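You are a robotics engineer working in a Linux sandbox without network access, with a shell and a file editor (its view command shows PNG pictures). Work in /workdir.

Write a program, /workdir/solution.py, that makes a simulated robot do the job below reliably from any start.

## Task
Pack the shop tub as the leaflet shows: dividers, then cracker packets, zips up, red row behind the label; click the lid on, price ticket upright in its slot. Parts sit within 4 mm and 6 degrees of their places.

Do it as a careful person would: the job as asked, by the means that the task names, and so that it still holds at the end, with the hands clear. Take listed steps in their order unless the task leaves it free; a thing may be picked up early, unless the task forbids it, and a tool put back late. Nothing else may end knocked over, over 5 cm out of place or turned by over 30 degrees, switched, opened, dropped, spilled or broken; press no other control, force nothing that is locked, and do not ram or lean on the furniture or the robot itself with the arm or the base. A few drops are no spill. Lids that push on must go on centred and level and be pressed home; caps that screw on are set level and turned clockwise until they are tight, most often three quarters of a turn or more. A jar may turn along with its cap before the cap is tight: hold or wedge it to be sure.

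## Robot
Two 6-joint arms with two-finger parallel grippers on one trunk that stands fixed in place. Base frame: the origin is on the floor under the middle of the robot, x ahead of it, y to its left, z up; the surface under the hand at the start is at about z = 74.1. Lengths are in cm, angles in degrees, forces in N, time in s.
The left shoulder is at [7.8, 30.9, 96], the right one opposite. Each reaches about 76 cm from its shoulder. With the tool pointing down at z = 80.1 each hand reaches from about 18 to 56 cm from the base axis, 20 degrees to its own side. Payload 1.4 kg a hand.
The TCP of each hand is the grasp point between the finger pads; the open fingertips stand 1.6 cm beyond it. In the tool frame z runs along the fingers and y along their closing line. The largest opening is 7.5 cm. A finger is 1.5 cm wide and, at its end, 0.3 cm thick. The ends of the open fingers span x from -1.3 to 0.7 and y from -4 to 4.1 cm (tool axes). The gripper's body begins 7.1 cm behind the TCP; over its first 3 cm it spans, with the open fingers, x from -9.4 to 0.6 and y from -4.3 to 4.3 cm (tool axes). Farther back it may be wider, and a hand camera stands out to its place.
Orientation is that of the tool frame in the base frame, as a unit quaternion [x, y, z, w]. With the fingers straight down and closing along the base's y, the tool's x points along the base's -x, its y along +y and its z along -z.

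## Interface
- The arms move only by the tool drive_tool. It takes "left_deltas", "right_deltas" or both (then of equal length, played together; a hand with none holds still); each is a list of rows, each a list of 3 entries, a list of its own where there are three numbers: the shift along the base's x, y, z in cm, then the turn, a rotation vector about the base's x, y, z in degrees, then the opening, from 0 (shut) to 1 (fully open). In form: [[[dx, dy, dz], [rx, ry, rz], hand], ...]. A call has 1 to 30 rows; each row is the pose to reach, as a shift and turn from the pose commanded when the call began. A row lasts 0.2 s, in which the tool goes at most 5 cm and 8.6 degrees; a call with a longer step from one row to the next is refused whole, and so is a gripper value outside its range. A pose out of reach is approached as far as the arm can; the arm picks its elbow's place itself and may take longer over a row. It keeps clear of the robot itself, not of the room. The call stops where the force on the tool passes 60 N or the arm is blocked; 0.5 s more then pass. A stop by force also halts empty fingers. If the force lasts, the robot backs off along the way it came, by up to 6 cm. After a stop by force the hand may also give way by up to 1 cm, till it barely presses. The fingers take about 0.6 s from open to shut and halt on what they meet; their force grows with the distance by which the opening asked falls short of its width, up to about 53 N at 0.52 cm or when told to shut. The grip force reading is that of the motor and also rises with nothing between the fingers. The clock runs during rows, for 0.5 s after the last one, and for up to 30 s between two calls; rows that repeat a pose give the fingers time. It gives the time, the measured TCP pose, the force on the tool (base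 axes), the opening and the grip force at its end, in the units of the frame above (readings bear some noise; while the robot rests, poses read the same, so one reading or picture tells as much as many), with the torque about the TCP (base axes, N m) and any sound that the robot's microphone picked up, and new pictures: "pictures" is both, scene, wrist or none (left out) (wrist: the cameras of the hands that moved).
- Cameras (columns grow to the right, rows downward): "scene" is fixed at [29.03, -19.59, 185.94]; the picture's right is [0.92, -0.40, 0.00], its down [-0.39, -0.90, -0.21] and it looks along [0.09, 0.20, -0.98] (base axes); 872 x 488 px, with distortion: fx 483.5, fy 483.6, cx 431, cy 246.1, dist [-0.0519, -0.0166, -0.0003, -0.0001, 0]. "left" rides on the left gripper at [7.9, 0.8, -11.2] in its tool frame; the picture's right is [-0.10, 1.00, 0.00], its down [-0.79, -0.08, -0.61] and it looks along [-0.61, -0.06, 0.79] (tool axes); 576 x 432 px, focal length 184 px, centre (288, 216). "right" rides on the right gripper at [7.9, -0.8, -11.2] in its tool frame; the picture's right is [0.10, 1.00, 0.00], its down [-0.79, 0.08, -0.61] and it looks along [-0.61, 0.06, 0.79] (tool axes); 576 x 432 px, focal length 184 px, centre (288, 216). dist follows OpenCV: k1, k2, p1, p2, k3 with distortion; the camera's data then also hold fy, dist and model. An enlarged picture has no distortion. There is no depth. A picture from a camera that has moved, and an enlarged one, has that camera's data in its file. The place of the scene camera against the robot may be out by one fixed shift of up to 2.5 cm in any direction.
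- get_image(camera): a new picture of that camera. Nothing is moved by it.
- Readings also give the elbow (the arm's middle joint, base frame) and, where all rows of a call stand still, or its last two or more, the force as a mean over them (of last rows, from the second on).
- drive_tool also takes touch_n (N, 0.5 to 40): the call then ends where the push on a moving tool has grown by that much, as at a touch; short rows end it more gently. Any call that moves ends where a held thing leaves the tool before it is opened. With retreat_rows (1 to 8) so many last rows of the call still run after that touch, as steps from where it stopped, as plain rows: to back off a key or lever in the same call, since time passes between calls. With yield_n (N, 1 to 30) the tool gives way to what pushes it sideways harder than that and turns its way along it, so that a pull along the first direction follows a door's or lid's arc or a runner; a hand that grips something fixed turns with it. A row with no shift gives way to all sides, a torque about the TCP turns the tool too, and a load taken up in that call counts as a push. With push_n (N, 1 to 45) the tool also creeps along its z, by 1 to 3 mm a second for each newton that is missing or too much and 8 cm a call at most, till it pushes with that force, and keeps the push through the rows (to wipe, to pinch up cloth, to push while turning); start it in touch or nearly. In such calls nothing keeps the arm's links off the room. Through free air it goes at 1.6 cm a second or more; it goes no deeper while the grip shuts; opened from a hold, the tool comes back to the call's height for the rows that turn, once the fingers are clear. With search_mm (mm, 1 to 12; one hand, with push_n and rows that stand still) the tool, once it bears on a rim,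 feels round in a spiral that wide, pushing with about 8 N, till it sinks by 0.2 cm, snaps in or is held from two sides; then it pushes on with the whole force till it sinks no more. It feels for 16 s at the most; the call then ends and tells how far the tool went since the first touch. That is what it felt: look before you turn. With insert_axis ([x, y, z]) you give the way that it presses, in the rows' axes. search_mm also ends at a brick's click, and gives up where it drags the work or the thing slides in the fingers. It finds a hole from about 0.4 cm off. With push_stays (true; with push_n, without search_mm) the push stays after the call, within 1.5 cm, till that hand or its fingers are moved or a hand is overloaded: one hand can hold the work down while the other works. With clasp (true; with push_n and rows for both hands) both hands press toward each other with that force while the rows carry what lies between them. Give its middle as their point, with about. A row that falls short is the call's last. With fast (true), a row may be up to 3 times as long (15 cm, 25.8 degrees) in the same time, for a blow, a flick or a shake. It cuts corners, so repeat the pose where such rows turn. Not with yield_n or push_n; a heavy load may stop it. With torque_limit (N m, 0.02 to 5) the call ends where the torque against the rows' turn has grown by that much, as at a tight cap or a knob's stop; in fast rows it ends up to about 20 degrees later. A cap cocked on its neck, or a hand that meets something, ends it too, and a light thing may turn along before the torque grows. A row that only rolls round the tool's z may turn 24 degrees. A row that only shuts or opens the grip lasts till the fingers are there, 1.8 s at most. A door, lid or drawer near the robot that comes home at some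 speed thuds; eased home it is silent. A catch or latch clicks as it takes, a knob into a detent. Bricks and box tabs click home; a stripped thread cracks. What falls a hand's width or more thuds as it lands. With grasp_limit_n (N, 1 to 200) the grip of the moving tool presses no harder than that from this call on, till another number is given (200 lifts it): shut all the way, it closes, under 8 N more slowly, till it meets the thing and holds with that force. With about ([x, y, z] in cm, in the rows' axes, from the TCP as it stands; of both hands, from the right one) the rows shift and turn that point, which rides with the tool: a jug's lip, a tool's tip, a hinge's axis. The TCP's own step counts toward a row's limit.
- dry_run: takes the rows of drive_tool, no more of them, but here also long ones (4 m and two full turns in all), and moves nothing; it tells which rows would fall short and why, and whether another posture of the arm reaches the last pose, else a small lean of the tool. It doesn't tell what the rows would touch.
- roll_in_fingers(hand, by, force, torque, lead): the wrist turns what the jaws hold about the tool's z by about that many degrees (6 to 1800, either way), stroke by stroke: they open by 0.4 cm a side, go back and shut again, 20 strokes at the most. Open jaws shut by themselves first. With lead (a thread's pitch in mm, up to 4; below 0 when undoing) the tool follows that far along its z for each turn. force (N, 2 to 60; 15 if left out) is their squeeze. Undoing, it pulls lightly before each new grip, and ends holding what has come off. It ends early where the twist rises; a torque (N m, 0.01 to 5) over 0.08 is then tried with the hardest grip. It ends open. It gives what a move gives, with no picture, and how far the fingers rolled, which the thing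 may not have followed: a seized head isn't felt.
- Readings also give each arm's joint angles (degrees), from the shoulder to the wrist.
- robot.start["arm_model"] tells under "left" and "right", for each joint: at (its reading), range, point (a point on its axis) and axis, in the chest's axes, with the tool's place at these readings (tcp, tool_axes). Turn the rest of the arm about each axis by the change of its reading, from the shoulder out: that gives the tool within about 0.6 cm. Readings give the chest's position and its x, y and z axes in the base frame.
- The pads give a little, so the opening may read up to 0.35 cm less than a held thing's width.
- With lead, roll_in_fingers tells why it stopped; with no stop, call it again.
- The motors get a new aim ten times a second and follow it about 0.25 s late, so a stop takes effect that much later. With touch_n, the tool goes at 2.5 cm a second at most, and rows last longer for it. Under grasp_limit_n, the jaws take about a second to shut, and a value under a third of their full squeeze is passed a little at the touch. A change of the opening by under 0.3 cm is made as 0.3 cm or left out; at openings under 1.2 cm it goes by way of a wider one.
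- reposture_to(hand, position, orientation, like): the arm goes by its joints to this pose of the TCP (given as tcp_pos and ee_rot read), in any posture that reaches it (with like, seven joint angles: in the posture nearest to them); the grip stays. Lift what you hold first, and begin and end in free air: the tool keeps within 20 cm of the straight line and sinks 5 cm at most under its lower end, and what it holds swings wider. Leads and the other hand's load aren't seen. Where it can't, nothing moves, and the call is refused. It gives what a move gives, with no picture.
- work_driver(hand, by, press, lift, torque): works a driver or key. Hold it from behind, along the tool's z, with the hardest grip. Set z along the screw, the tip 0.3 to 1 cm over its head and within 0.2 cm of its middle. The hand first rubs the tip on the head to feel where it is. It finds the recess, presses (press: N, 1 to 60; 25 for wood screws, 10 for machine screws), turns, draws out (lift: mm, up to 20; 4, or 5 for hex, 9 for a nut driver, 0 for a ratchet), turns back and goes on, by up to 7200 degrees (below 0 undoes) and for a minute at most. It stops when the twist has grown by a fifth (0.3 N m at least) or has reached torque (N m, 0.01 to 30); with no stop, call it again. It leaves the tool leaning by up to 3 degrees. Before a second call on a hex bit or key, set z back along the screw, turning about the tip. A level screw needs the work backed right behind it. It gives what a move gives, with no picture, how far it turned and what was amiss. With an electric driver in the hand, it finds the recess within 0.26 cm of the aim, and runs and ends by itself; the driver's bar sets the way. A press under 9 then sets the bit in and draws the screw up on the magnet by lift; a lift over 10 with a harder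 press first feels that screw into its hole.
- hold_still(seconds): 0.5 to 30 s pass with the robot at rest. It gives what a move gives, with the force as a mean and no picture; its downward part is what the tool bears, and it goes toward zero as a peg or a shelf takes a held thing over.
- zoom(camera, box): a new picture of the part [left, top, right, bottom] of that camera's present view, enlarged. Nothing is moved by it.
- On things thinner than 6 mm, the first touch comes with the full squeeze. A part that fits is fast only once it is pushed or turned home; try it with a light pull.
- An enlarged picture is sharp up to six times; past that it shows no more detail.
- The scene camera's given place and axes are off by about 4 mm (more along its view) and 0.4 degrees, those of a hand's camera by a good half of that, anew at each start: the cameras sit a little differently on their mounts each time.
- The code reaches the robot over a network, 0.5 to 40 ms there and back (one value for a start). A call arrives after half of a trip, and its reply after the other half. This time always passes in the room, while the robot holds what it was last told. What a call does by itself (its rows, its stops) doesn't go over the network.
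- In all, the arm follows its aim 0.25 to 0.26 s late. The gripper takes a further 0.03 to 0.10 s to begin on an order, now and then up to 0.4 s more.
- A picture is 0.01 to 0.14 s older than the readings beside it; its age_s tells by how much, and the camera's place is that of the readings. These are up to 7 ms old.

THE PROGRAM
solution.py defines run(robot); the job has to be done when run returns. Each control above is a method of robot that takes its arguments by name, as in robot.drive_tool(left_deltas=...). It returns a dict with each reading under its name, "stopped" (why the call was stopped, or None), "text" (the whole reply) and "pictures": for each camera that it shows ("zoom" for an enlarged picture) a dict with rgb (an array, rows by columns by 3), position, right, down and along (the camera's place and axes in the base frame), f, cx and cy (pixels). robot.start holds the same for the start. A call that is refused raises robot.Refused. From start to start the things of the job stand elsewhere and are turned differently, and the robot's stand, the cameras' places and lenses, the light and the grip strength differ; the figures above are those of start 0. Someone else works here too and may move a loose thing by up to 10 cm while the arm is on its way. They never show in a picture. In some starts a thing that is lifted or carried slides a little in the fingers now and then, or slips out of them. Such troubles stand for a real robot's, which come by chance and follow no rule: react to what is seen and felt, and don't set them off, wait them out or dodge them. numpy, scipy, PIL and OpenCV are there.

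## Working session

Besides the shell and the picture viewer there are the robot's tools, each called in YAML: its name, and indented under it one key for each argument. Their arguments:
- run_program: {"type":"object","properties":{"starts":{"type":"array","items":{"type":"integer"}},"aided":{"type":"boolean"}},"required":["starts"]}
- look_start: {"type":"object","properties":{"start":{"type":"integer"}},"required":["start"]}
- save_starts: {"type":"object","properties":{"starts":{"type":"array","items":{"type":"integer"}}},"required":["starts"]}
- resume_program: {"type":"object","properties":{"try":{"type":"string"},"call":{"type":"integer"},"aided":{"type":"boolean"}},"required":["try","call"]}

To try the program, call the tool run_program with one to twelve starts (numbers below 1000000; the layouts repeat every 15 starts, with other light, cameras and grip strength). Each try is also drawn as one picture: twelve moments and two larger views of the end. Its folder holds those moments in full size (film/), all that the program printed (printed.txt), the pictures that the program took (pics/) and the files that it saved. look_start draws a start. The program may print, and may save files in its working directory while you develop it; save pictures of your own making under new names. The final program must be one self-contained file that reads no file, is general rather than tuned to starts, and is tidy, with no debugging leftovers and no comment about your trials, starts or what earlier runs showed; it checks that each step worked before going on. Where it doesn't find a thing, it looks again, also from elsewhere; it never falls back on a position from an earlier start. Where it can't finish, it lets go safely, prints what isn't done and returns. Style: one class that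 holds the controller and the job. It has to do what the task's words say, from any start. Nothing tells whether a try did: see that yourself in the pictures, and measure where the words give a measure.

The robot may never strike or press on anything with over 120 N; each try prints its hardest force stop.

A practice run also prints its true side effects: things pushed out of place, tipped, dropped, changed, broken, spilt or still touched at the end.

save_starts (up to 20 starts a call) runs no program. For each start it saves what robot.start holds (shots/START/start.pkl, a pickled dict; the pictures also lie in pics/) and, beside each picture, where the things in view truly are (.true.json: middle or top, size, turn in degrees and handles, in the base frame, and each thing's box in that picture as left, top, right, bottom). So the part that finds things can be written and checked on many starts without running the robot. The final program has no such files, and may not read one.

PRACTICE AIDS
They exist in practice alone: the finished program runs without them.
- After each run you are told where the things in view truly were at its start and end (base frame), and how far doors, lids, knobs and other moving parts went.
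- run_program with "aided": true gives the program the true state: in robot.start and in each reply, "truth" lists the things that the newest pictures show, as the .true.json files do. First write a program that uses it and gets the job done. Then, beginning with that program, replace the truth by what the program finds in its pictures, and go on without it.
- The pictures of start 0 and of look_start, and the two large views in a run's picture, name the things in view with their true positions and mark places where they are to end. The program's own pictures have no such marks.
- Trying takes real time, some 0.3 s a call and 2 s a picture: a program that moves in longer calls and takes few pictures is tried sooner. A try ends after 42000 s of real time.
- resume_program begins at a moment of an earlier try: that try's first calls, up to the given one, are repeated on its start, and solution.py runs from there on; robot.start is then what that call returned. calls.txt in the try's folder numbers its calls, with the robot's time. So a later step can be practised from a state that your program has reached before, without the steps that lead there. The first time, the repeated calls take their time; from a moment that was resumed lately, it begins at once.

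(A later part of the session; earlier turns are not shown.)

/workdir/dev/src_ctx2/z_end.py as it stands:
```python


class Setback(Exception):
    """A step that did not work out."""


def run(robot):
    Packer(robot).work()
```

```bash
cd /workdir && cat src/e_job.py | sed -n 1,520p
```

```text
    # ------------------------------------------------------------ survey

    def prepare_job(self):
        def upright(length, width, height):
            return -length, length, -width, width, 0, height

        def plate(name, make, length, height):
            return self.new_thing(name, make(), upright(length, PLATE.half, height), enough=.5, arm=self.left,
                                  shapes=(make(), make(False)), wrinkled=False, post=SIDE_POST,
                                  bite=-.3, opening=2.1, widths=(EMPTY, .3), release=1.2, squeeze=200, rolls=9)

        def packet(shape):
            return self.new_thing('packet', shape, upright(PACKET.width, PACKET.half, PACKET.height), enough=.5,
                                  arm=self.right, shapes=(shape, shape), wrinkled=True, post=FRONT_POST,
                                  bite=1., opening=2.4, widths=(-1, .21), release=1., squeeze=12, rolls=6)

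        self.tub = self.new_thing('tub', tub_model(), upright(TUB.length, TUB.width, TUB.height), enough=.55)
        self.rack = self.new_thing('rack', rack_model(), (-RACK.length, RACK.length, -8.4, 5.9, 0, RACK.height),
                                   [(0, RACK.pitch), (1.5, 0)], enough=.45)
        self.tray = self.new_thing('tray', tray_model(), upright(10.45, 8.85, TRAY.height),
                                   [(0, TRAY.row), (TRAY.pitch, 0)], enough=.42)
        self.lid = self.new_thing('lid', lid_model(), upright(LID.length, LID.width, LID.top), arm=self.left,
                                  shapes=[lid_model()] * 2, wrinkled=False, post=SIDE_POST,
                                  bite=.1, opening=3., widths=(1., 2.1), release=2.6, squeeze=200, rolls=21)
        self.ticket = plate('ticket', ticket_model, TICKET.width, TICKET.height)
        self.shorts = [plate('short divider', short_model, PLATE.short, PLATE.height) for _ in range(2)]
        self.longs = [plate('long divider', long_model, PLATE.long, PLATE.height) for _ in range(3)]
        self.packets = [packet(packet_model()) for _ in range(12)]
        for slot, part in enumerate([self.ticket, *self.shorts, *self.longs], -3):
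            part.home = self.rack, shift(0, slot * RACK.pitch, RACK.foot)
            self.assume(part, *part.home, sigmas(.05, .3))
        for k, part in enumerate(self.packets):
            part.home = self.tray, shift((k % 3 - 1) * TRAY.pitch, (k // 3 - 1.5) * TRAY.row, TRAY.foot)
            part.settled = False
            self.assume(part, *part.home, sigmas(.1, 1.))
        for thing in (self.tub, self.rack, self.tray, self.lid):
            self.assume_standing(thing, shift(-100, 0))
            thing.origin = None
        self.site = None

    def other(self, arm):
        return self.left if arm is self.right else self.right

    def parts_of(self, stand):
        return [part for part in self.things if part.parent is stand]

    def near(self, thing, pose, length, angle):
        return (np.abs(untwist(inverse(pose) @ self.pose(thing))) < sigmas(length, angle)).all()

    def park(self, arm, post=SIDE_POST):
        """Takes a hand out of the other's way, to where its camera overlooks the packing place."""
        x, y, z, yaw, pitch = post
        pose = shift(x, y * arm.side, z) @ tool(yaw * arm.side, pitch)
        if np.linalg.norm(self.pose(arm)[:3, 3] - pose[:3, 3]) > 3:
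            self.travel(arm, pose, None if self.carried(arm) else 1.2)

    def discover(self, arm, thing, middle, extent, yaws=np.arange(-145, -34, 6.)):
        """Finds a thing somewhere round middle, from one lookout after another."""
        for aside, yaw, pitch, distance in ((0, 0, 20, 42), (8, 20, 25, 38), (-8, -20, 25, 38), (0, 0, 40, 42)):
            point = np.array([middle[0] - 3, middle[1] + aside, ORIGIN[2]])
            poses = (self.vantage(arm, point, self.bearing(arm, point) / 2 + yaw, pitch + more, 0, distance + more / 2)
                     for more in range(0, 31, 5))
            if self.lookout(arm, poses) and self.find(arm, thing, middle, extent, yaws):
                return
        raise Setback('the %s was not found' % thing.name)

    def overlook(self, arm, pose, yaw, pitch, roll, distance):
        """Takes a camera over a place, from the side that yaw gives, leaning as the reach asks."""
        point = apply(pose, (0, -1, 3))
        bearing = self.bearing(arm, point)
        poses = (self.vantage(arm, point, bearing + yaw, pitch + more * np.cos(yaw * DEG),
                              roll - more * np.sin(yaw * DEG), distance + more / 4) for more in range(0, 31, 5))
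        return self.lookout(arm, poses)

    def calibrate(self, arm, thing):
        """Looks at a thing from several sides, which brings out the arm's hidden errors."""
        for side in ((0, 25, 0, 30), (60, 10, -15, 27), (0, 15, 15, 28), (-65, 10, 20, 28), (-20, 35, -15, 36)):
            if self.overlook(arm, self.pose(thing), *side):
                self.locate(arm, thing)

    def sample_tints(self, view):
        """How much redder and bluer each packet's filled shoulder is than its empty top, times a weight, and that."""
        u, w = np.mgrid[-1.6:1.65:.1, 5.5:8.15:.1].reshape(2, -1)
        picture, samples = np.log(cv2.GaussianBlur(view.rgb, (0, 0), 1.2) + 5), np.zeros((12, 3))
        tints = picture[..., ::2] - picture[..., 1:2]
        for sample, packet in zip(samples, self.packets):
            pose = inverse(self.eye(view.arm)) @ self.pose(packet)
            eye = inverse(pose)[:3, 3] - (0, 0, 6.5)
            points = apply(pose, np.c_[u, np.sign(eye[1]) * np.minimum((8.3 - w) / 2.4, .9), w])
            spots = project(view, points)
            clear = ((spots > 2) & (spots < np.array(picture.shape[1::-1]) - 3)).all(1)
            self.cover(view, packet)
            for cover, blocks in view.covers:
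                clear &= ~hidden(apply(inverse(cover), points), inverse(cover)[:3, 3], blocks + (-.2, .2))
            shoulder, top = (tints[tuple(spots[clear & zone].round().astype(int).T[::-1])]
                             for zone in (w < 6.95, w > 7.45))
            if min(len(shoulder), len(top)) > 30:
                facing = max(abs(eye[1]) / np.linalg.norm(eye) - .15, 0)
                sample[:] = np.r_[shoulder.mean(0) - top.mean(0), 1] * facing * len(shoulder) / len(u)
        return samples

    def sort_packets(self):
        """Tells the packets' colours, three of each, from as many looks as it takes to set them clearly apart."""
        arm, tray, looks, clarity = self.right, self.tray, [], 0
        for yaw, pitch, distance in ((0, 25, 34), (-20, 15, 32), (20, 35, 36), (25, 15, 30), (-25, 30, 34)):
            facing = heading(self.pose(tray)) + 90 - self.bearing(arm, self.pose(tray)[:3, 3])
            if clarity < 1 and self.overlook(arm, self.pose(tray), facing + yaw, pitch, 0, distance):
                self.locate(arm, tray)
                shoulders = [apply(self.pose(packet), (0, 0, 7)) for packet in self.packets]
                looks.append(self.sample_tints(self.photograph(arm, shoulders, 3.)))
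            if len(looks) < 3:
                continue
            red, blue, weight = np.sum(looks, axis=0).T
            depth, hue = (np.hypot(red, blue) + 1e-9) / (weight + 1e-6), np.arctan2(-blue, red) / DEG
            white, rest = np.split(np.argsort(depth), [3])
            rest = rest[np.argsort(hue[rest])]
            for k, colour in zip([*rest, *white], np.repeat(COLOURS, 3)):
                self.packets[k].name = colour + ' packet'
            clarity = min(*np.diff(hue[rest])[2::3] / (7, 30), np.log(depth[rest].min() / depth[white].max()) / .4,
                          weight.min() / .05)
        if clarity < .3:
            raise Setback('the packets\' colours could not be told')

    def survey(self):
        for arm in self.arms:
            self.park(arm)
        self.discover(self.right, self.tray, (50, -27), (14, 22))
        self.calibrate(self.right, self.tray)
        self.sort_packets()
        self.park(self.right)
        self.discover(self.left, self.rack, (50, 32), (16, 24))
        self.calibrate(self.left, self.rack)
        self.discover(self.left, self.lid, (70, 35), (17, 21))
        self.discover(self.left, self.tub, (55, 0), (12, 20))
        self.seek(self.right, self.tub)

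    def seek(self, arm, thing):
        """Searches for a thing round its last known place, first without moving."""
        pose = self.pose(thing)
        around = pose[:2, 3], (12, 12), heading(pose) + SWING
        if not self.find(arm, thing, *around):
            self.park(self.other(arm))
            self.discover(arm, thing, *around)

    def locate(self, arm, thing, *beside):
        """Looks at a standing thing again, and at those beside; searches for it if it is no longer where it was."""
        view = self.photograph(arm, self.extent(thing, *beside))
        if not self.track(view, thing):
            return self.seek(arm, thing)
        for other in beside:
            self.track(view, other)

    # ------------------------------------------------------------ shifting things on the table

    def approach(self, arm, stand, choose, rise, opening):
        """Hovers over the grasp that choose() gives in the frame of stand, until a look confirms it."""
        for _ in range(5):
            grasp = choose()
            if grasp is None:
                raise OutOfReach('the %s is out of reach' % stand.name)
            before = self.pose(stand) @ grasp
            self.travel(arm, self.above(arm, before, rise), opening)
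            hover = self.pose(arm)
            self.locate(arm, stand)
            moved = untwist(inverse(before) @ self.pose(stand) @ grasp) / sigmas(1, 6)
            stayed = np.linalg.norm(self.pose(arm)[:3, 3] - hover[:3, 3]) < 1.5
            if np.linalg.norm(moved) < 1 and stayed and self.reaches(arm, self.pose(stand) @ grasp):
                return grasp
        raise Setback('the %s does not stay in its place' % stand.name)

    def descend(self, arm, target, touch=12):
        """Comes down on a pose from straight above; returns by how much it was stopped short."""
        over = shift(z=2.5) @ target
        self.glide(arm, over if self.reaches(arm, over) else self.above(arm, target, 2.5))
        for _ in range(3):
            self.glide(arm, target, touch_n=touch)
            short = self.pose(arm)[2, 3] - target[2, 3]
            if short > -.15 and (short < .3 or arm.force[2] > 4):
                break
        return short

    def berth(self, stand, *poses):
        """How far a stand would stay from the other things on its way through the poses."""
        points = box_points(stand.hull)
        way = [blend(a, b, part) for a, b in zip(poses, poses[1:]) for part in np.linspace(.15, 1, 7)] or poses
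        return self.room(np.vstack([apply(pose, points) for pose in way]), stand, *self.parts_of(stand)).min()

    def detours(self, stand, goal):
        """Poses by way of which a stand may slide to goal, those that keep clear of the other things first."""
        start = self.pose(stand)
        ahead, aside = (goal - start)[:2, 3]
        poses = [blend(start, goal, .5), shift(y=aside) @ start, shift(ahead) @ start]
        poses += [shift(x, y) @ blend(start, goal, part) for part in (0, .5) for x in (-3, -7) for y in (0, -3, 3)]
        return sorted(poses, key=lambda pose: -min(self.berth(stand, start, pose, goal), 1.5))

    def first_grip(self, arm, stand, grasps, opening, *poses):
        """The first grasp that the arm reaches with the stand at each pose, clear of the other things."""
        probes, own = self.probes(arm, opening), self.parts_of(stand) if stand is self.tub else []
        for grasp in grasps:
            if (all(self.reaches(arm, pose @ grasp, shift(z=1.5) @ pose @ grasp) for pose in poses)
                    and self.headroom(apply(poses[0] @ grasp, probes), stand, *own) > .15):
                return grasp
        return None

    def slide(self, arm, stand, goal, grasps, opening):
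        """Takes a stand by a wall and slides it to goal, round whatever is in the way."""
        self.park(self.other(arm))
        grasp = self.approach(arm, stand, lambda: self.first_grip(arm, stand, grasps, opening, self.pose(stand), goal),
                              max(12 - grasps[0][2, 3], 5), opening)
        start = self.pose(stand)
        stand.origin = start if stand.origin is None else stand.origin
        if all(self.descend(arm, start @ grasp @ shift(y=aside)) > .5 for aside in (0, .3, -.3, .6, -.6)):
            self.lift(arm, 3, 7)
            return
        detour = next((pose for pose in self.detours(stand, goal) if self.reaches(arm, pose @ grasp)), start)
        self.set_grip(arm, 0, grasp_limit_n=30)
        with suppress(Setback):
            self.glide(arm, *(shift(z=.3) @ pose @ grasp for pose in (start, detour, goal)), goal @ grasp, pace=1.)
        self.set_grip(arm, opening)
        self.assume_standing(stand, self.pose(arm) @ inverse(grasp), 1., 6.)
        self.lift(arm, 3, 9)
        self.locate(arm, stand)

    def slide_tub(self, goal):
        """Slides the tub by an end wall or by its lid's ridge, with the hand that stands more upright there."""
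        tub, options = self.tub, []
        aside, depth = (-.5, -.3) if any(part.wrinkled for part in self.parts_of(tub)) else (0, .7)
        for arm in self.arms:
            grasps = [shift(-arm.side * (TUB.length - .1), v, TUB.height - depth) @ tool(90, pitch)
                      for pitch in range(15, 51, 5) for v in (aside, aside - TUB.row)]
            if self.lid.parent is tub:
                grasps = [shift(z=LID.seat + LID.top) @ tool(flip, pitch) for pitch in (15, 30) for flip in (0, 180)]
            grasp = self.first_grip(arm, tub, grasps, 2.6, shift(1.) @ self.pose(tub), goal)
            if grasp is not None and not self.carried(arm):
                options.append((grasp[2, 2], arm, grasps))
        if not options:
            raise OutOfReach('the tub is out of reach')
        _, arm, grasps = min(options, key=lambda option: option[0])
        self.slide(arm, tub, goal, grasps, 2.6)
        self.locate(self.other(arm), tub)

    def fetch_tub(self):
        """Brings the tub to a place where both hands reach all of it."""
        if self.site is None:
            self.site = max((on_table(x, y) @ turn(W, -90) for x in (37, 35.5, 34) for y in (-1, 1, -3)),
                            key=lambda pose: min(self.berth(self.tub, pose), 3.5))
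        for _ in range(4):
            if self.near(self.tub, self.site, 1.5, 7):
                return
            with suppress(OutOfReach):
                self.slide_tub(self.site)
        raise Setback('the tub could not be brought to the packing place')

    def slide_tray(self, goal):
        """Slides the tray by the front wall of an empty pocket."""
        pockets = [packet.home[1] for packet in self.packets if packet.parent is not self.tray]
        grasps = [pocket @ shift(u, -1.38, TRAY.height - TRAY.foot - .2) @ tool(flip, pitch)
                  for pocket in pockets for flip, u in ((180, 1.5), (0, -1.5), (0, 0)) for pitch in (15, 25)]
        self.slide(self.right, self.tray, goal, grasps, 1.8)

    def bring_tray(self, packet):
        """Slides the tray as little as it takes to have all its packets within reach, or at least this one."""
        tray, start = self.tray, self.pose(self.tray)
        moves = sorted(product(range(-14, 1, 2), range(-10, 5, 2), (0, -12, 12)),
                       key=lambda move: np.linalg.norm(np.multiply(move, (1, 1.5, .4))))
        goals = [shift(x, y) @ start @ turn(W, angle) for x, y, angle in moves[1:]]
        for wanted, spare in ((self.parts_of(tray), 2.), ([packet], 1.)):
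            for goal in goals:
                if (self.berth(tray, goal) > 1.5 and self.berth(tray, start, self.detours(tray, goal)[0], goal) > 1
                        and all(self.least_roll(part, shift(spare) @ goal @ part.base) <= part.rolls
                                for part in wanted[::-1])):
                    return self.slide_tray(goal)
        raise Setback('the %s cannot be brought within reach' % packet.name)

    def slide_rack(self, goal):
        """Slides the rack by a pair of bars from which the divider is gone."""
        grasps = [shift(0, v, RACK.height - .55) @ tool(flip, pitch, out * roll) @ shift(z=-1.4)
                  for roll, v, pitch in product((0, 5, 10, 15), (2 * RACK.pitch, 0), (15, 25))
                  for flip, out in ((0, 1), (180, -1))]
        self.slide(self.left, self.rack, goal, grasps, 2.1)

    def drag(self, arm, spot, way):
        """Presses the fingertip down from a spot and draws it along; returns the shift that it made."""
        self.glide(arm, spot @ shift(z=-1.5), spot, pace=.8, grasp_limit_n=200)
        self.press(arm, 3)
        start = self.pose(arm)
        self.glide(arm, shift(*way) @ start, pace=.6, wait=1, push_n=3, insert_axis=[0, 0, -1])
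        end = self.pose(arm)
        self.glide(arm, end @ shift(z=-1), pace=.6)
        walled_in = self.room(end[None, :3, 3])[0] < -1
        self.lift(arm, *(10, 11) if walled_in else (2, 7))
        return shift(*(end - start)[:2, 3])

    def drag_lid(self, way, spots, opening, tilts):
        """Draws the lid over the table, with the lower fingertip pressed down from one of the spots."""
        arm, lid = self.left, self.lid
        grasps = [shift(*spot) @ tool(flip, pitch, out * tilt) @ shift(0, -out * opening / 2, -TIP) for tilt in tilts
                  for spot in spots for pitch in (15, 25, 5, 35) for flip, out in ((0, 1), (180, -1))]

        def choose():
            return self.first_grip(arm, lid, grasps, opening, self.pose(lid), shift(*way) @ self.pose(lid))

        grasp = self.approach(arm, lid, choose, 4., opening)
        self.assume_standing(lid, self.drag(arm, self.pose(lid) @ grasp, way) @ self.pose(lid), 1.2, 7.)
        self.locate(arm, lid)

    def bring_lid(self):
        """Draws the lid in until its ridge can be taken, and the rack too where that is in the way."""
        lid, arm = self.lid, self.left
        behind_ridge = 10, [(0, 1.5, LID.top + .5)], 0., range(10, 46, 5)
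        in_slot = 6, [(u, .35, LID.top + .5) for u in (0, -2, 2)], 1.55, (54, 58, 62)
        hooks = behind_ridge, in_slot, (6, [(0, -4.5, LID.height + .7)], 0., (45, 50, 55, 60))
        for _ in range(10):
            pose = self.pose(lid)
            inward = -self.outward(arm, pose)
            ways = np.arange(0, 26.)
            rolls = [self.least_roll(lid, shift(*way * inward) @ pose) for way in ways]
            free = next((way - 1 for way in ways[1:] if self.berth(lid, shift(*way * inward) @ pose) < 1.2), ways[-1])
            enough, easy = (next((way for way, roll in zip(ways, rolls) if roll <= most), ways[-1])
                            for most in (lid.rolls - 3, 6))
            if rolls[0] <= 9 or (rolls[0] <= lid.rolls and free < 3):
                return
            if free < enough:
                self.slide_rack(shift(*min(easy - free + 1, 12) * inward) @ self.pose(self.rack))
                continue
            for most, *hook in hooks:
                with suppress(OutOfReach):
                    self.drag_lid(min(easy, free, most) * inward, *hook)
                    break
        raise Setback('the lid could not be drawn within reach')

    # ------------------------------------------------------------ taking and setting parts

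    def grasps(self, part, pose):
        """The reachable grasps on the top of a part at this pose, those with the least roll first."""
        arm, top = part.arm, shift(z=part.hull[2, 1] + part.bite)
        for roll in range(0, part.rolls + 1, 3):
            for flip in (0, 180)[::arm.side]:
                outward = np.sign((pose @ tool(flip))[:3, 1] @ self.outward(arm, pose))
                for pitch in (15, 20, 25, 10):
                    grasp = top @ tool(flip, pitch, outward * roll)
                    if (self.reaches(arm, pose @ grasp, shift(z=2) @ pose @ grasp)
                            and self.raised(arm, pose @ grasp, 7) is not None):
                        yield roll, grasp, top @ tool(flip, pitch)

    def least_roll(self, part, pose):
        return next(self.grasps(part, pose), (90,))[0]

    def facing(self, arm, pose, grasp):
        """The way round, of the two that look alike, in which an arm can hold a part at a pose."""
        return next((half for half in (np.eye(4), turn(W, 180)) if self.reaches(arm, pose @ half @ grasp)), None)

    def seize(self, arm, part, grasp, squeeze, widths):
        """Shuts the fingers on a part; opens them again unless they halt within the widths."""
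        opening = arm.width
        try:
            self.set_grip(arm, 0, grasp_limit_n=squeeze)
        except Slipped:  # drawn out of the other hand
            self.set_grip(arm, 0)
        if not widths[0] < arm.width < widths[1]:
            self.set_grip(arm, opening)
            return False
        part.grasp, part.settled = grasp, False
        self.assume(part, arm, inverse(grasp), np.zeros(6))
        self.loosen(part, sigmas((.3, .05, .25), (4, 4, 1) if part.fallen else (.7, 1.2, .7)), grasp)
        return True

    def take(self, part, hover):
        """Takes a standing part by its top, in a way that lets the arm bring it to hover in the tub's frame."""
        arm, stand = part.arm, part.parent or part

        def choose():
            for _, grasp, held in self.grasps(part, self.pose(part)):
                if self.facing(arm, shift(.7) @ self.pose(self.tub) @ hover, held) is not None:
                    part.grasp = held
                    return inverse(self.pose(stand)) @ self.pose(part) @ grasp
            return None

        self.park(self.other(arm), part.post)
        for _ in range(2):
            grasp = self.approach(arm, stand, choose, 5., 1.5 if stand is self.tub else part.opening)
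            part.source = self.pose(part)
            taken = (self.descend(arm, self.pose(stand) @ grasp) < .45
                     and self.seize(arm, part, part.grasp, part.squeeze, part.widths))
            self.lift(arm, *(10, 11) if stand is self.tub else (3, 7))
            if taken:
                return
        raise (Setback if stand is part else Slipped)('the %s could not be taken' % part.name)

    def miss(self, part, goal):
        """How far a part is from goal in the tub's frame: at its foot, or at its middle once it is let go."""
        middle = shift(z=part.hull[2, 1] / 2 * (not self.is_arm(part.parent)))
        return np.abs(untwist(inverse(self.pose(self.tub) @ goal @ middle) @ self.pose(part) @ middle))

    def inspect(self, arm, part):
        """Looks at the tub and at a part that the arm is setting into it; counts the cameras that see each."""
        seen = Record(tub=0, part=0)
        for eye in (self.other(arm), arm):
            view = self.photograph(eye, self.extent(self.tub, part), 1.)
            seen.tub += self.track(view, self.tub)
            if not part.wrinkled or self.height(self.pose(part)) > TUB.height - 1:
                seen.part += self.track(view, part)
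        return seen

    def sight(self, arm, part):
        """Finds a held part over the tub. A zip is too thin to be felt, so a packet has to be seen."""
        for needed in (1, 2, 2):
            seen = self.inspect(arm, part)
            if seen.part >= needed:
                return seen
            self.loosen(part, sigmas(.6, 4), part.grasp)
        if part.wrinkled:
            self.assume(part, None, inverse(on_table()) @ part.source, np.zeros(6))
            raise Slipped('the %s has not come with the hand' % part.name)
        return seen

    def bring(self, part, goal, **options):
        return self.glide(part.parent, self.pose(self.tub) @ goal @ inverse(self.in_hand(part)), **options)

    def carry(self, part, hover):
        """Carries a held part to hover in the tub's frame; returns the way round that it faces."""
        arm, tub = part.parent, self.tub
        for _ in range(4):
            self.park(self.other(arm), part.post)
            before, grasp = self.pose(tub), inverse(self.in_hand(part))
            half = self.facing(arm, before @ hover, grasp)
            if half is None:
                self.site = NEAR_SITE
            else:
                self.travel(arm, before @ hover @ half @ grasp)
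            self.locate(self.other(arm), tub, part)
            if half is not None and np.linalg.norm((self.pose(tub) - before)[:2, 3]) < 1.5:
                return half
            self.fetch_tub()
        raise Setback('the %s could not be brought over the tub' % part.name)

    def lower(self, part, place, stages, slack):
        """Lowers a held part, setting it right at each stage; tells whether it got to its place."""
        handedness = turn(W, 180 * (part.grasp[0, 0] < 0))
        for halt in stages:
            goal = place @ handedness @ halt.offset @ handedness
            for _ in range(4):
                self.bring(part, goal, touch_n=8)
                seen = (self.sight if halt is stages[0] else self.inspect)(part.parent, part)
                miss = self.miss(part, goal)
                if miss[2] > .7 or not seen.tub:
                    return False
                if (miss < halt.tolerance).all():
                    break
        self.bring(part, place, touch_n=8, pace=.4)
        return (self.miss(part, place) < slack).all()

    def let_go(self, part, place):
        arm = part.parent
        self.relax(arm)
        self.set_grip(arm, part.release)
        self.assume(part, self.tub, place, sigmas((.15, .1, .3), (1.5, 2, 1)))
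        self.lift(arm, 5, 8)
        self.inspect(arm, part)

    def insert(self, part, place, stages, slack, fasten=lambda arm: True):
        """Sets a part into its place in the tub's frame; where it is stopped, it tries a little aside."""
        hover = shift(z=.5) @ place @ stages[0].offset
        for _ in range(8):
            try:
                if part.fallen and self.recover(part, place, shift(.7) @ NEAR_SITE @ hover, slack):
                    return
                if not self.is_arm(part.parent):
                    self.take(part, hover)
                goal = place @ self.carry(part, hover)
                aside = turn(W, 137.5 * part.stops)[:3, 0] * np.sqrt(part.stops / 3) * stages[1].tolerance[:3]
                if self.lower(part, goal @ shift(*aside), stages, slack) and fasten(part.parent):
                    self.let_go(part, goal)
                    if (self.miss(part, goal) < slack).all():
                        return
                else:
                    self.relax(part.parent)
                    self.bring(part, goal @ stages[0].offset)
                    self.jolt(part)
                    part.stops, part.post = part.stops + 1, FRONT_POST if part.post == SIDE_POST else SIDE_POST
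            except Slipped:
                self.lose(part)
        raise Setback('the %s does not go into its place' % part.name)

    # ------------------------------------------------------------ parts that have fallen

    def lose(self, part):
        part.fallen, part.shape, part.source = True, part.shapes[1], self.pose(part)
        self.assume_standing(part, shift(-100, 0))

    def assume_fallen(self, part, pose):
        sigma, middle = sigmas(.12, 1.2), part.hull.mean(1)
        if self.lies_flat(part, pose):
            level = turn(W, heading(pose)) @ turn(U, 90 * np.sign(pose[2, 1]))
            pose = on_table(*apply(pose, middle)[:2]) @ shift(z=part.hull[1, 1]) @ level @ shift(*-middle)
            sigma = sigmas((.15, .05, .15), (.4, 1.5, .4))
        part.source = pose
        self.assume(part, None, inverse(on_table()) @ pose, sigma)

    def look_round(self, arm, part, middle, extent, distance):
        """Pairs of pictures of a place from all sides, each with its camera's pose and what may hide the part."""
        place, views = shift(middle[0], middle[1] + 1, middle[2] - 3), []
        corners = middle + box_points([(-extent, extent), (-extent, extent), (-3, 3)])
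        corners = corners[np.hypot(*(corners - middle).T[:2]) < 1.1 * extent]
        self.park(self.other(arm))
        for yaw, pitch, roll in ((65, 10, -20), (20, -12, 0), (0, 22, 0), (-75, 0, 12)):
            if not self.overlook(arm, place, yaw, pitch, roll, distance):
                continue
            for aside in (0, 3.5):
                self.glide(arm, shift(*-aside * self.outward(arm, self.pose(arm))) @ self.pose(arm), pace=1.2)
                view = self.photograph(arm, corners)
                for stand in (self.tray, self.rack, self.tub):
                    self.track(view, stand)
                self.cover(view, part)
                view.eye = self.eye(arm)
                views.append(view)
        return views

    def hunt(self, part):
```

```bash
cd /workdir && cat src/e_job.py | sed -n '521,$p'; cat src/z_end.py
```

```text
        """Searches for a part round where it was last known, then farther off; a closer look settles each find."""
        last = apply(part.source, part.hull.mean(1))
        places = [(np.r_[last[:2] + aside, ORIGIN[2] + 3], 15)
                  for aside in ((0, 0), (12, 0), (-6, 14), (-6, -14), (14, 20), (14, -20))]
        for middle, wide in (places[0], (last - 2 * W, 6), *places[1:]):
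            for extent, distance, enough in ((wide, 34, .55), (8.5, 27, .8)):
                self.assume_standing(part, shift(-100, 0))
                arm = part.arm if abs(middle[1]) < 10 else self.left if middle[1] > 0 else self.right
                found = self.make_out(self.look_round(arm, part, middle, extent, distance), part, middle, extent)
                middle = apply(found.pose, part.hull.mean(1))
                if found.merit < enough:
                    break
            else:
                return self.assume_fallen(part, found.pose)
        raise Setback('the %s has fallen and was not found' % part.name)

    def top_holds(self, part):
        """The ways to take a fallen part by its top. A lying packet's zip is first raised on the lower finger."""
        _, half, height = part.hull[:, 1]
        top, openings = shift(z=height + part.bite), (part.opening - .4, part.widths[1] + .8)
        squeeze, widths = (GENTLE, (-1, 2 * half)) if part.wrinkled else (part.squeeze, part.widths)
        for pitch, flip in product((15, 25, 5, -8), (0, 180)):
            hold = partial(Record, held=top @ tool(flip, pitch), squeeze=squeeze, widths=widths, top=True, flat=False)
            cost = abs(pitch - 15) / 60
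            for narrow, roll in product((0, 1), (0, -10, 10, -20, 20)):
                yield hold(grasp=top @ tool(flip, pitch, roll), opening=openings[narrow], prise=[],
                           cost=cost + narrow / 2 + abs(roll) / 25)
            for side, roll in product((-1, 1), (35, 45) * part.wrinkled):
                edge, hinge = shift(z=height) @ turn(U, side * roll), shift(0, side * half, .7)
                grasp = edge @ shift(0, -.5 * side, part.bite) @ tool(flip, pitch)
                arc = [hinge @ turn(U, side * angle) @ inverse(hinge) @ edge for angle in np.linspace(0, roll - 16, 4)]
                prise = [shift(*(step - edge)[:3, 3] - .8 * side * edge[:3, 1]) @ grasp for step in arc]
                yield hold(grasp=grasp, opening=2., prise=prise, cost=cost + roll / 25 - .5)

    def side_holds(self, part):
        """The ways to take a fallen part by its faces at another side than its top, or by two sides."""
        length, half, height = part.hull[:, 1]
        hold = partial(Record, top=False, prise=[])
        spots = [(u, w, np.sign(u) * 90) for u in (-length, length) for w in (.27 * height, .5 * height)]
        spots += [(u, 0, 180) for u in ((0, 1.5 - length, length - 1.5) if length > 4 else (0,))]
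        for (u, w, angle), flip, pitch in product(spots, (0, 180), range(-45, 46, 15)):
            grasp = shift(u, 0, w) @ turn(V, angle) @ shift(z=-.3) @ tool(flip, pitch)
            yield hold(grasp=grasp, held=grasp, opening=half + 1.8, widths=(max(half - .1, EMPTY), 2 * half + .4),
                       squeeze=GENTLE if part.wrinkled else part.squeeze, flat=False,
                       cost=1 + part.wrinkled + abs(pitch) / 90)
        if length > 4:
            yaw, width, spots = 0, height, [(u, 0, height / 2) for u in (-4.4, 4.4)]
        else:
            yaw, width, spots = 90, 2 * length, [(0, 0, height * share) for share in (.42, .25, .58)]
        rolls = (0, -12, 12) if part.wrinkled else (0,)
        for spot, side, flip, pitch, roll in product(spots, (-90, 90), (0, 180), range(-30, 46, 15), rolls):
            dip = 0 if part.wrinkled else max(np.sin(pitch * DEG) * TIP_CORNERS)
            face = shift(*spot) @ turn(U, side) @ turn(W, yaw) @ shift(z=dip - .65 * half)
            grasp = face @ tool(flip, pitch, roll) @ shift(z=-TIP)
            yield hold(grasp=grasp, held=grasp, opening=width + 1., widths=(width - 1.2, width + .6),
                       squeeze=20 if length > 4 else 3 - part.wrinkled, flat=not part.wrinkled,
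                       cost=1.2 + part.wrinkled + abs(pitch) / 60 + abs(roll) / 30 + abs(spot[2] - spots[0][2]) / 2)

    def risk(self, part, target, opening):
        """How much a hand at target and its wrist would crowd the table and the other things, or shut on them."""
        points = np.vstack([hand_points(opening, .5), box_points(((-11, 2), (-5, 5), (-26, -12)), 1.5)])
        points = apply(target @ shift(z=-.6), points)
        room = np.minimum(self.room(points, part, exact=True), points[:, 2] - ORIGIN[2])
        jaws = TIP_CORNERS, (-.4 * opening, .4 * opening), (0, TIP + (.2 if opening < 3 else -.5))
        pinched = opening > 0 and (self.room(apply(target, box_points(jaws, .2)), part, exact=True) < 0).any()
        return np.maximum(.3 - room, 0).sum() + 30 * pinched

    def safest(self, part, pose, holds, suits=lambda arm, hold: True):
        """The hold that is least risky, counting it as a risk if it does not suit: the risk, the arm, the hold."""
        best = np.inf, np.inf, None, None
        for hold, arm in product(sorted(holds, key=lambda hold: hold.cost), self.arms):
            target = pose @ hold.grasp
            if (hold.cost < best[0] and target[2, 2] < -.5 and self.reaches(arm, target, target @ shift(z=-4))
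                    and self.reaches(arm, shift(*self.outward(arm, pose) + 2 * W) @ target)
                    and self.reaches(arm, *(pose @ step for step in hold.prise))):
                risk = self.risk(part, target, hold.opening)
                if hold.cost + risk < best[0] and not suits(arm, hold):
                    risk += 6
                if hold.cost + risk < best[0]:
                    best = hold.cost + risk, risk, arm, hold
        return best[1:]

    def make_room(self, part):
        """Slides a stand away from a part that has fallen on the table beside it; tells whether there was one."""
        points = apply(self.pose(part), box_points(part.hull, 1.))
        feet = points[points[:, 2] < ORIGIN[2] + .6]

        def gap(stand, pose, spots):
            local = apply(inverse(pose), spots)[:, :2]
            return np.maximum(stand.hull[:2, 0] - local, local - stand.hull[:2, 1]).max(1).min(initial=4.)

        ways = sorted(product(range(-6, 5, 2), range(-6, 7, 2)), key=np.linalg.norm)
        for stand, slide in ((self.tub, self.slide_tub), (self.tray, self.slide_tray), (self.rack, self.slide_rack)):
            start = self.pose(stand)
            goals = [shift(*way) @ start for way in ways]
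            goal = max(goals, key=lambda goal: gap(stand, goal, points) - 9 * (self.berth(stand, goal) < 1))
            if len(feet) and gap(stand, start, feet) > -1 and gap(stand, goal, points) > gap(stand, start, points) + 1:
                with suppress(OutOfReach):
                    slide(goal)
                    return True
        return False

    def nudge(self, part):
        """Draws a fallen part by a fingertip to where it is easier to take; tells whether there is such a place."""
        pose, way = self.pose(part), ZERO
        points, middle = apply(pose, box_points(part.hull, 1.)), apply(pose, part.hull.mean(1))

        def cramp(way):
            far = min(np.hypot(*(middle + way - arm.chain.points[0])[:2]) for arm in self.arms) - 45
            room = self.room(points + way + 3 * W, part, exact=True)
            return np.square(np.maximum(3 - room, 0)).mean() + max(far, 0) / 10

        def suits(arm, tip):
            ends = [shift(*share * way) @ pose @ tip.grasp for share in (.5, 1)]
            return self.reaches(arm, *ends) and all(self.risk(part, end, 0) < 1.5 for end in ends)

        for _ in range(14):
            way = min((way + (x, y, 0) for x, y in product((0, -.5, .5), repeat=2)), key=cramp)
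        if np.linalg.norm(way) < .9:
            return False
        back = -way / np.linalg.norm(way)
        spots = (apply(pose, np.unique(box_points(part.hull * [[1], [0], [1]], 2.), axis=0)) + middle) / 2
        spots = [(spot + (part.hull[1, 1] + .6) * W, 1 + np.linalg.norm(spot - middle + back) / 2) for spot in spots]
        if points[:, 2].min() < ORIGIN[2] + .6:
            behind = middle + (((points - middle) @ back).max() + 1.5) * back
            spots.append((np.r_[behind[:2], ORIGIN[2] + 1], 0))
        tips = [Record(grasp=inverse(pose) @ shift(*spot) @ tool(yaw, pitch) @ shift(z=-TIP), opening=0., prise=[],
                       cost=cost + pitch / 100 + tool(yaw)[:3, 0] @ back / 4)
                for spot, cost in spots for yaw in range(-120, 121, 30) for pitch in (5, 30, 45)]
        risk, arm, tip = self.safest(part, pose, tips, suits)
        if risk < 1.5:
            self.close_in(arm, part, tip)
            part.source = self.drag(arm, self.pose(part) @ tip.grasp, way) @ pose
        return risk < 1.5

    def close_in(self, arm, part, hold):
        """Brings a hand to just short of its hold on a fallen part, looking on the way."""
        self.park(self.other(arm))
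        self.travel(arm, self.above(arm, self.pose(part) @ hold.grasp @ shift(z=-4), 7), hold.opening)
        for back in (4, 2):
            view = self.photograph(arm, self.extent(part), 5.)
            for thing in (self.tray, self.rack, self.tub, part):
                self.track(view, thing)
            self.glide(arm, self.pose(part) @ hold.grasp @ shift(z=-back), touch_n=10)

    def pick_up(self, arm, part, hold):
        """Takes a fallen part. A packet is only squeezed once the fingers have felt that they hold its thin zip."""
        self.close_in(arm, part, hold)
        self.track(self.photograph(arm, self.extent(part)), part)
        pose = self.pose(part)
        self.glide(arm, pose @ hold.grasp @ shift(z=-1.2), pose @ hold.grasp, touch_n=8, pace=.4)
        if hold.flat and abs(pose[2, 1]) > .99:
            self.press(arm, 4, 16)
        if (inverse(pose @ hold.grasp) @ self.pose(arm))[2, 3] > -.6:
            self.glide(arm, *(pose @ step for step in hold.prise), pace=.4)
            if self.seize(arm, part, hold.held, hold.squeeze, hold.widths) and self.by_top(part):
                self.set_grip(arm, 0, grasp_limit_n=part.squeeze)
        self.lift(arm, 10, 11)

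    def by_top(self, part):
        return np.isclose(part.grasp[2, 3], part.hull[2, 1] + part.bite) and part.parent.width < part.widths[1]

    def meeting(self, part, giver, held, openings, hover):
        """Where the other hand best takes a held part by its top: the joints' margin, the part's pose, the grasp."""
        taker, options = self.other(giver), [(-1, None, None)]
        holding = apply(held, np.vstack([hand_points(opening) for opening in openings]))
        taking = hand_points(part.opening)
        needed = np.where(taking[:, 2] > -2, .4, 1.9) + .3 * len(openings)
        top = shift(z=part.hull[2, 1] + part.bite)
        grasps = [top @ tool(flip, pitch) for pitch in (15, 25, 5) for flip in (0, 180)]
        grasps = [grasp for grasp in grasps if (cdist(holding, apply(grasp, taking)) > needed).all()
                  and self.facing(taker, hover, grasp) is not None]

        def ease(arm, pose):
            if apply(pose, (-4.4, 0, -20))[1] * arm.side < 7 or pose[2, 2] > .2:
                return -1
            sets = [self.joints_for(arm, pose @ shift(z=-back)) for back in (0, 8)]
            return min(-1 if joints is None else np.abs(arm.limits.T - joints).min() for joints in sets)

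        for quaternion in np.random.default_rng(0).normal(size=(1500 * bool(grasps), 4)):
            pose = frame(from_quaternion(quaternion), (44, 0, ORIGIN[2] + 23)) @ shift(*-part.hull.mean(1))
            giving = ease(giver, pose @ held)
            options += [(min(giving, ease(taker, pose @ grasp)), pose, grasp) for grasp in grasps if giving > 0]
        return max(options, key=lambda option: option[0])

    def home_in(self, arm, part, grasp):
        """Brings a hand onto a part in the other one, by its own camera alone; tells whether it saw the part."""
        self.travel(arm, self.pose(part) @ grasp @ shift(z=-8), part.opening)
        self.loosen(part, sigmas(.4, 2), shift(*part.hull.mean(1)))
        away, seen = -np.sign(apply(inverse(self.pose(arm)) @ self.pose(part.parent), -10 * W)[1]), 0
        for aside, back in ((10, 8), (5, 7), (0, 5), (0, 2.5)):
            target = self.pose(part) @ grasp @ shift(0, away * aside, -back)
            if self.reaches(arm, target):
                self.glide(arm, target, pace=1.)
                seen += self.track(self.photograph(arm, self.extent(part), 2.), part)
        if seen > 1:
            self.glide(arm, *(self.pose(part) @ grasp @ shift(z=-back) for back in (2, 0)), pace=.6)
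        return seen > 1

    def hand_over(self, part, hover):
        """Passes a plate to the other hand, which takes it by its top; tells whether that worked."""
        giver, taker = part.parent, self.other(part.parent)
        for _ in range(5):
            _, pose, grasp = self.meeting(part, giver, inverse(self.in_hand(part)), [giver.width], hover)
            if pose is None:
                break
            self.park(taker)
            self.travel(giver, pose @ inverse(self.in_hand(part)))
            self.track(self.photograph(giver, self.extent(part), 4.), part)
            if not self.near(part, pose, 2, 15):
                continue
            if self.home_in(taker, part, grasp) and self.seize(taker, part, grasp, part.squeeze, (EMPTY, .8)):
                self.set_grip(giver, giver.width + 1.4)
                self.glide(giver, self.pose(giver) @ shift(z=-7), pace=1.)
                return True
            self.glide(taker, self.pose(taker) @ shift(z=-7), pace=1.)
            self.jolt(part)
        return False

    def set_down(self, arm):
        """Lays what a hand holds on a free spot of the table, if possible so that its top can be taken there."""
        part = self.carried(arm)
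        if part is None:
            return
        probes, held = self.probes(arm, arm.width + 1.5), self.in_hand(part)
        hand = frame(part.source[:3, :3]) @ shift(*-part.hull.mean(1)) @ inverse(held)
        hand = shift(z=-apply(hand, probes)[:, 2].min()) @ hand
        body, tops = apply(held, box_points(part.hull)), list(self.top_holds(part))
        targets = [on_table(x, y) @ turn(W, yaw) @ hand
                   for yaw, x, y in product(range(0, 360, 30), (32, 40, 48), range(-18, 25, 6))]
        targets = [pose for pose in targets if self.reaches(arm, pose, shift(z=4) @ pose)] or targets
        targets = [pose for pose in targets if self.room(apply(pose, probes)).min() > 1.5] or targets
        targets.sort(key=lambda pose: -self.room(apply(pose, body)).min())

        def trouble(pose):
            risk, _, hold = self.safest(part, pose @ held, tops)
            return risk + hold.cost if risk < 1.5 else np.inf

        target = min(targets[:24], key=trouble)
        self.park(self.other(arm))
        self.travel(arm, self.above(arm, target, 6))
        self.descend(arm, target, 6)
        self.set_grip(arm, arm.width + 1.5)
        self.lose(part)
        self.lift(arm, 4, 10)

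    def recover(self, part, place, hover, slack):
        """Gets a fallen part into a hand that can bring it to hover; tells whether it has fallen into its place."""
        def suits(arm, hold):
            if hold.top:
                return self.facing(arm, hover, hold.held) is not None
            return part.wrinkled or self.meeting(part, arm, hold.held, hold.widths, hover)[0] > 5

        holds = [*self.top_holds(part), *(() if part is self.lid else self.side_holds(part))]
        for count in range(8):
            if self.is_arm(part.parent):
                if self.by_top(part) or not part.wrinkled and self.hand_over(part, hover):
                    part.fallen, part.shape = False, part.shapes[0]
                    self.fetch_tub()
                    return False
                self.set_down(part.parent)
            self.hunt(part)
            for goal in (place, place @ turn(W, 180)):
                if (self.miss(part, goal) < slack).all() and part is not self.lid:
                    part.fallen, part.shape = False, part.shapes[0]
                    self.assume(part, self.tub, goal, sigmas(.15, 1.5))
                    return True
            risk, arm, hold = self.safest(part, self.pose(part), holds, suits)
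            if risk > 1.5 and count < 5 and (self.make_room(part) or (risk > 8 or count % 2) and self.nudge(part)):
                continue
            if risk < 25:
                hold.cost += .7
                self.pick_up(arm, part, hold)
        raise Setback('the %s has fallen and could not be picked up' % part.name)

    # ------------------------------------------------------------ the job

    def set_divider(self, plate, place):
        stages = [stage(TUB.height + .5, (.12, .2, .4), (2, 1.2, 1.5)),
                  stage(PLATE.height + .7, (.1, .1, .4), (2, 1, 1)), stage(.6, (.3, .25, .4), (3, 2, 2))]
        self.insert(plate, place, stages, sigmas((.35, .35, .3), (5, 2.5, 3)))

    def set_packet(self, colour, number, place):
        packet = [packet for packet in self.packets if packet.name.startswith(colour)][number]
        if packet.parent is self.tray and self.least_roll(packet, shift(.5) @ self.pose(packet)) > packet.rolls:
            self.bring_tray(packet)
        stages = [stage(TUB.height + .5, (.2, .2, .5), (2, 2, 3)),
                  stage(PLATE.height + .7, (.12, .25, .4), (2, 1.5, 3)), stage(.8, (.4, .4, .5), (3, 3, 4))]
        self.insert(packet, place, stages, sigmas((.4, .4, .4), (5, 5, 6)))

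    def click(self, arm):
        """Presses the lid harder and harder until it is heard to snap on."""
        for force in (15, 25, 35, 45, 45):
            if 'snap' not in self.heard:
                self.press(arm, force, 12)
        self.relax(arm, 3.5)
        self.loosen(self.tub, sigmas((.8, .8, 0), (0, 0, 3)))
        return 'snap' in self.heard

    def close_lid(self):
        lid, tub = self.lid, self.tub
        if lid.parent is None and not lid.fallen:
            self.park(self.right)
            self.discover(self.left, lid, self.pose(lid)[:2, 3], (12, 12), heading(self.pose(lid)) + SWING)
            self.bring_lid()
        self.heard = ''
        stages = [stage(2.5, (.2, .2, .5), 1.5), stage(.9, (.1, .1, .25), (.8, .6, .5))]
        self.insert(lid, shift(z=LID.seat), stages, sigmas((.7, .7, .4), (5, 5, 3)), self.click)
        self.things = [thing for thing in self.things if thing is not lid]
        tub.shape, tub.hull[2, 1] = placed(lid.shape, shift(z=LID.seat), tub.hull), LID.seat + LID.top
        self.loosen(tub, sigmas((.2, .2, .12), (.1, .1, .5)))

    def set_ticket(self):
        """Dips one corner into the slot and brings it up to the slot's end, so that the other corner fits in."""
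        depth = LID.top - LID.floor
        stages = [stage(depth + 1.2, (.2, .2, .4), (2, 1.5, 1.5)),
                  stage(depth + .75, (.12, .08, .2), (2, 1.5, .8), -.3, 8),
                  stage(depth - .25, (.5, .25, .2), (3, 4, 1.5), .2, 8), stage(.4, (.3, .25, .4), 3)]
        self.insert(self.ticket, shift(z=LID.seat + LID.floor), stages, sigmas((.35, .35, .35), (5, 4, 4)))

    def put_back(self, stand, move):
        for _ in range(3):
            if stand.origin is None or self.near(stand, stand.origin, 2, 15):
                return
            move(stand.origin)
        raise Setback('the %s is not back in its place' % stand.name)

    def steps(self):
        floor = shift(z=TUB.floor)
        yield 'finding the things', self.survey
        yield 'fetching the tub', self.fetch_tub
        for plate, u in zip(self.shorts, (TUB.groove, -TUB.groove)):
            yield 'short divider', partial(self.set_divider, plate, floor @ shift(u) @ turn(W, 90))
        for plate, v in zip(self.longs, (TUB.row, 0, -TUB.row)):
            yield 'long divider', partial(self.set_divider, plate, floor @ shift(0, v))
        for row, colour in enumerate(COLOURS):
            for number in range(3):
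                place = floor @ shift((1 - number) * TUB.cell, (row - 1.5) * TUB.row)
                yield colour + ' packet', partial(self.set_packet, colour, number, place)
        yield 'tray back in its place', partial(self.put_back, self.tray, self.slide_tray)
        yield 'lid', self.close_lid
        yield 'ticket', self.set_ticket
        yield 'rack back in its place', partial(self.put_back, self.rack, self.slide_rack)
        for arm in self.arms:
            yield arm.name + ' hand clear', partial(self.park, arm)

    def attempt(self, step):
        """Does a step, afresh after a setback; returns the last setback if it never worked."""
        for _ in range(3):
            try:
                return step()
            except (Setback, self.robot.Refused) as trouble:
                setback = trouble
        return setback

    def give_up(self):
        for arm in self.arms:
            for move in (partial(self.lift, straight=5, rise=10), self.set_down, self.park):
                with suppress(Setback, self.robot.Refused):
                    move(arm)

    def work(self):
        steps = list(self.steps())
        for count, (_, step) in enumerate(steps):
            setback = self.attempt(step)
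            if setback is not None:
                self.give_up()
                print('Stopped: %s. Not done: %s.' % (setback, ', '.join(name for name, _ in steps[count:])))
                return
        print('The tub is packed, its lid is on and the ticket stands in its slot.')


class Setback(Exception):
    """A step that did not work out."""


class OutOfReach(Setback):
    """A thing stands where the hand cannot take it."""


class Slipped(Setback):
    """A thing has left the fingers."""


def run(robot):
    Packer(robot).work()
```

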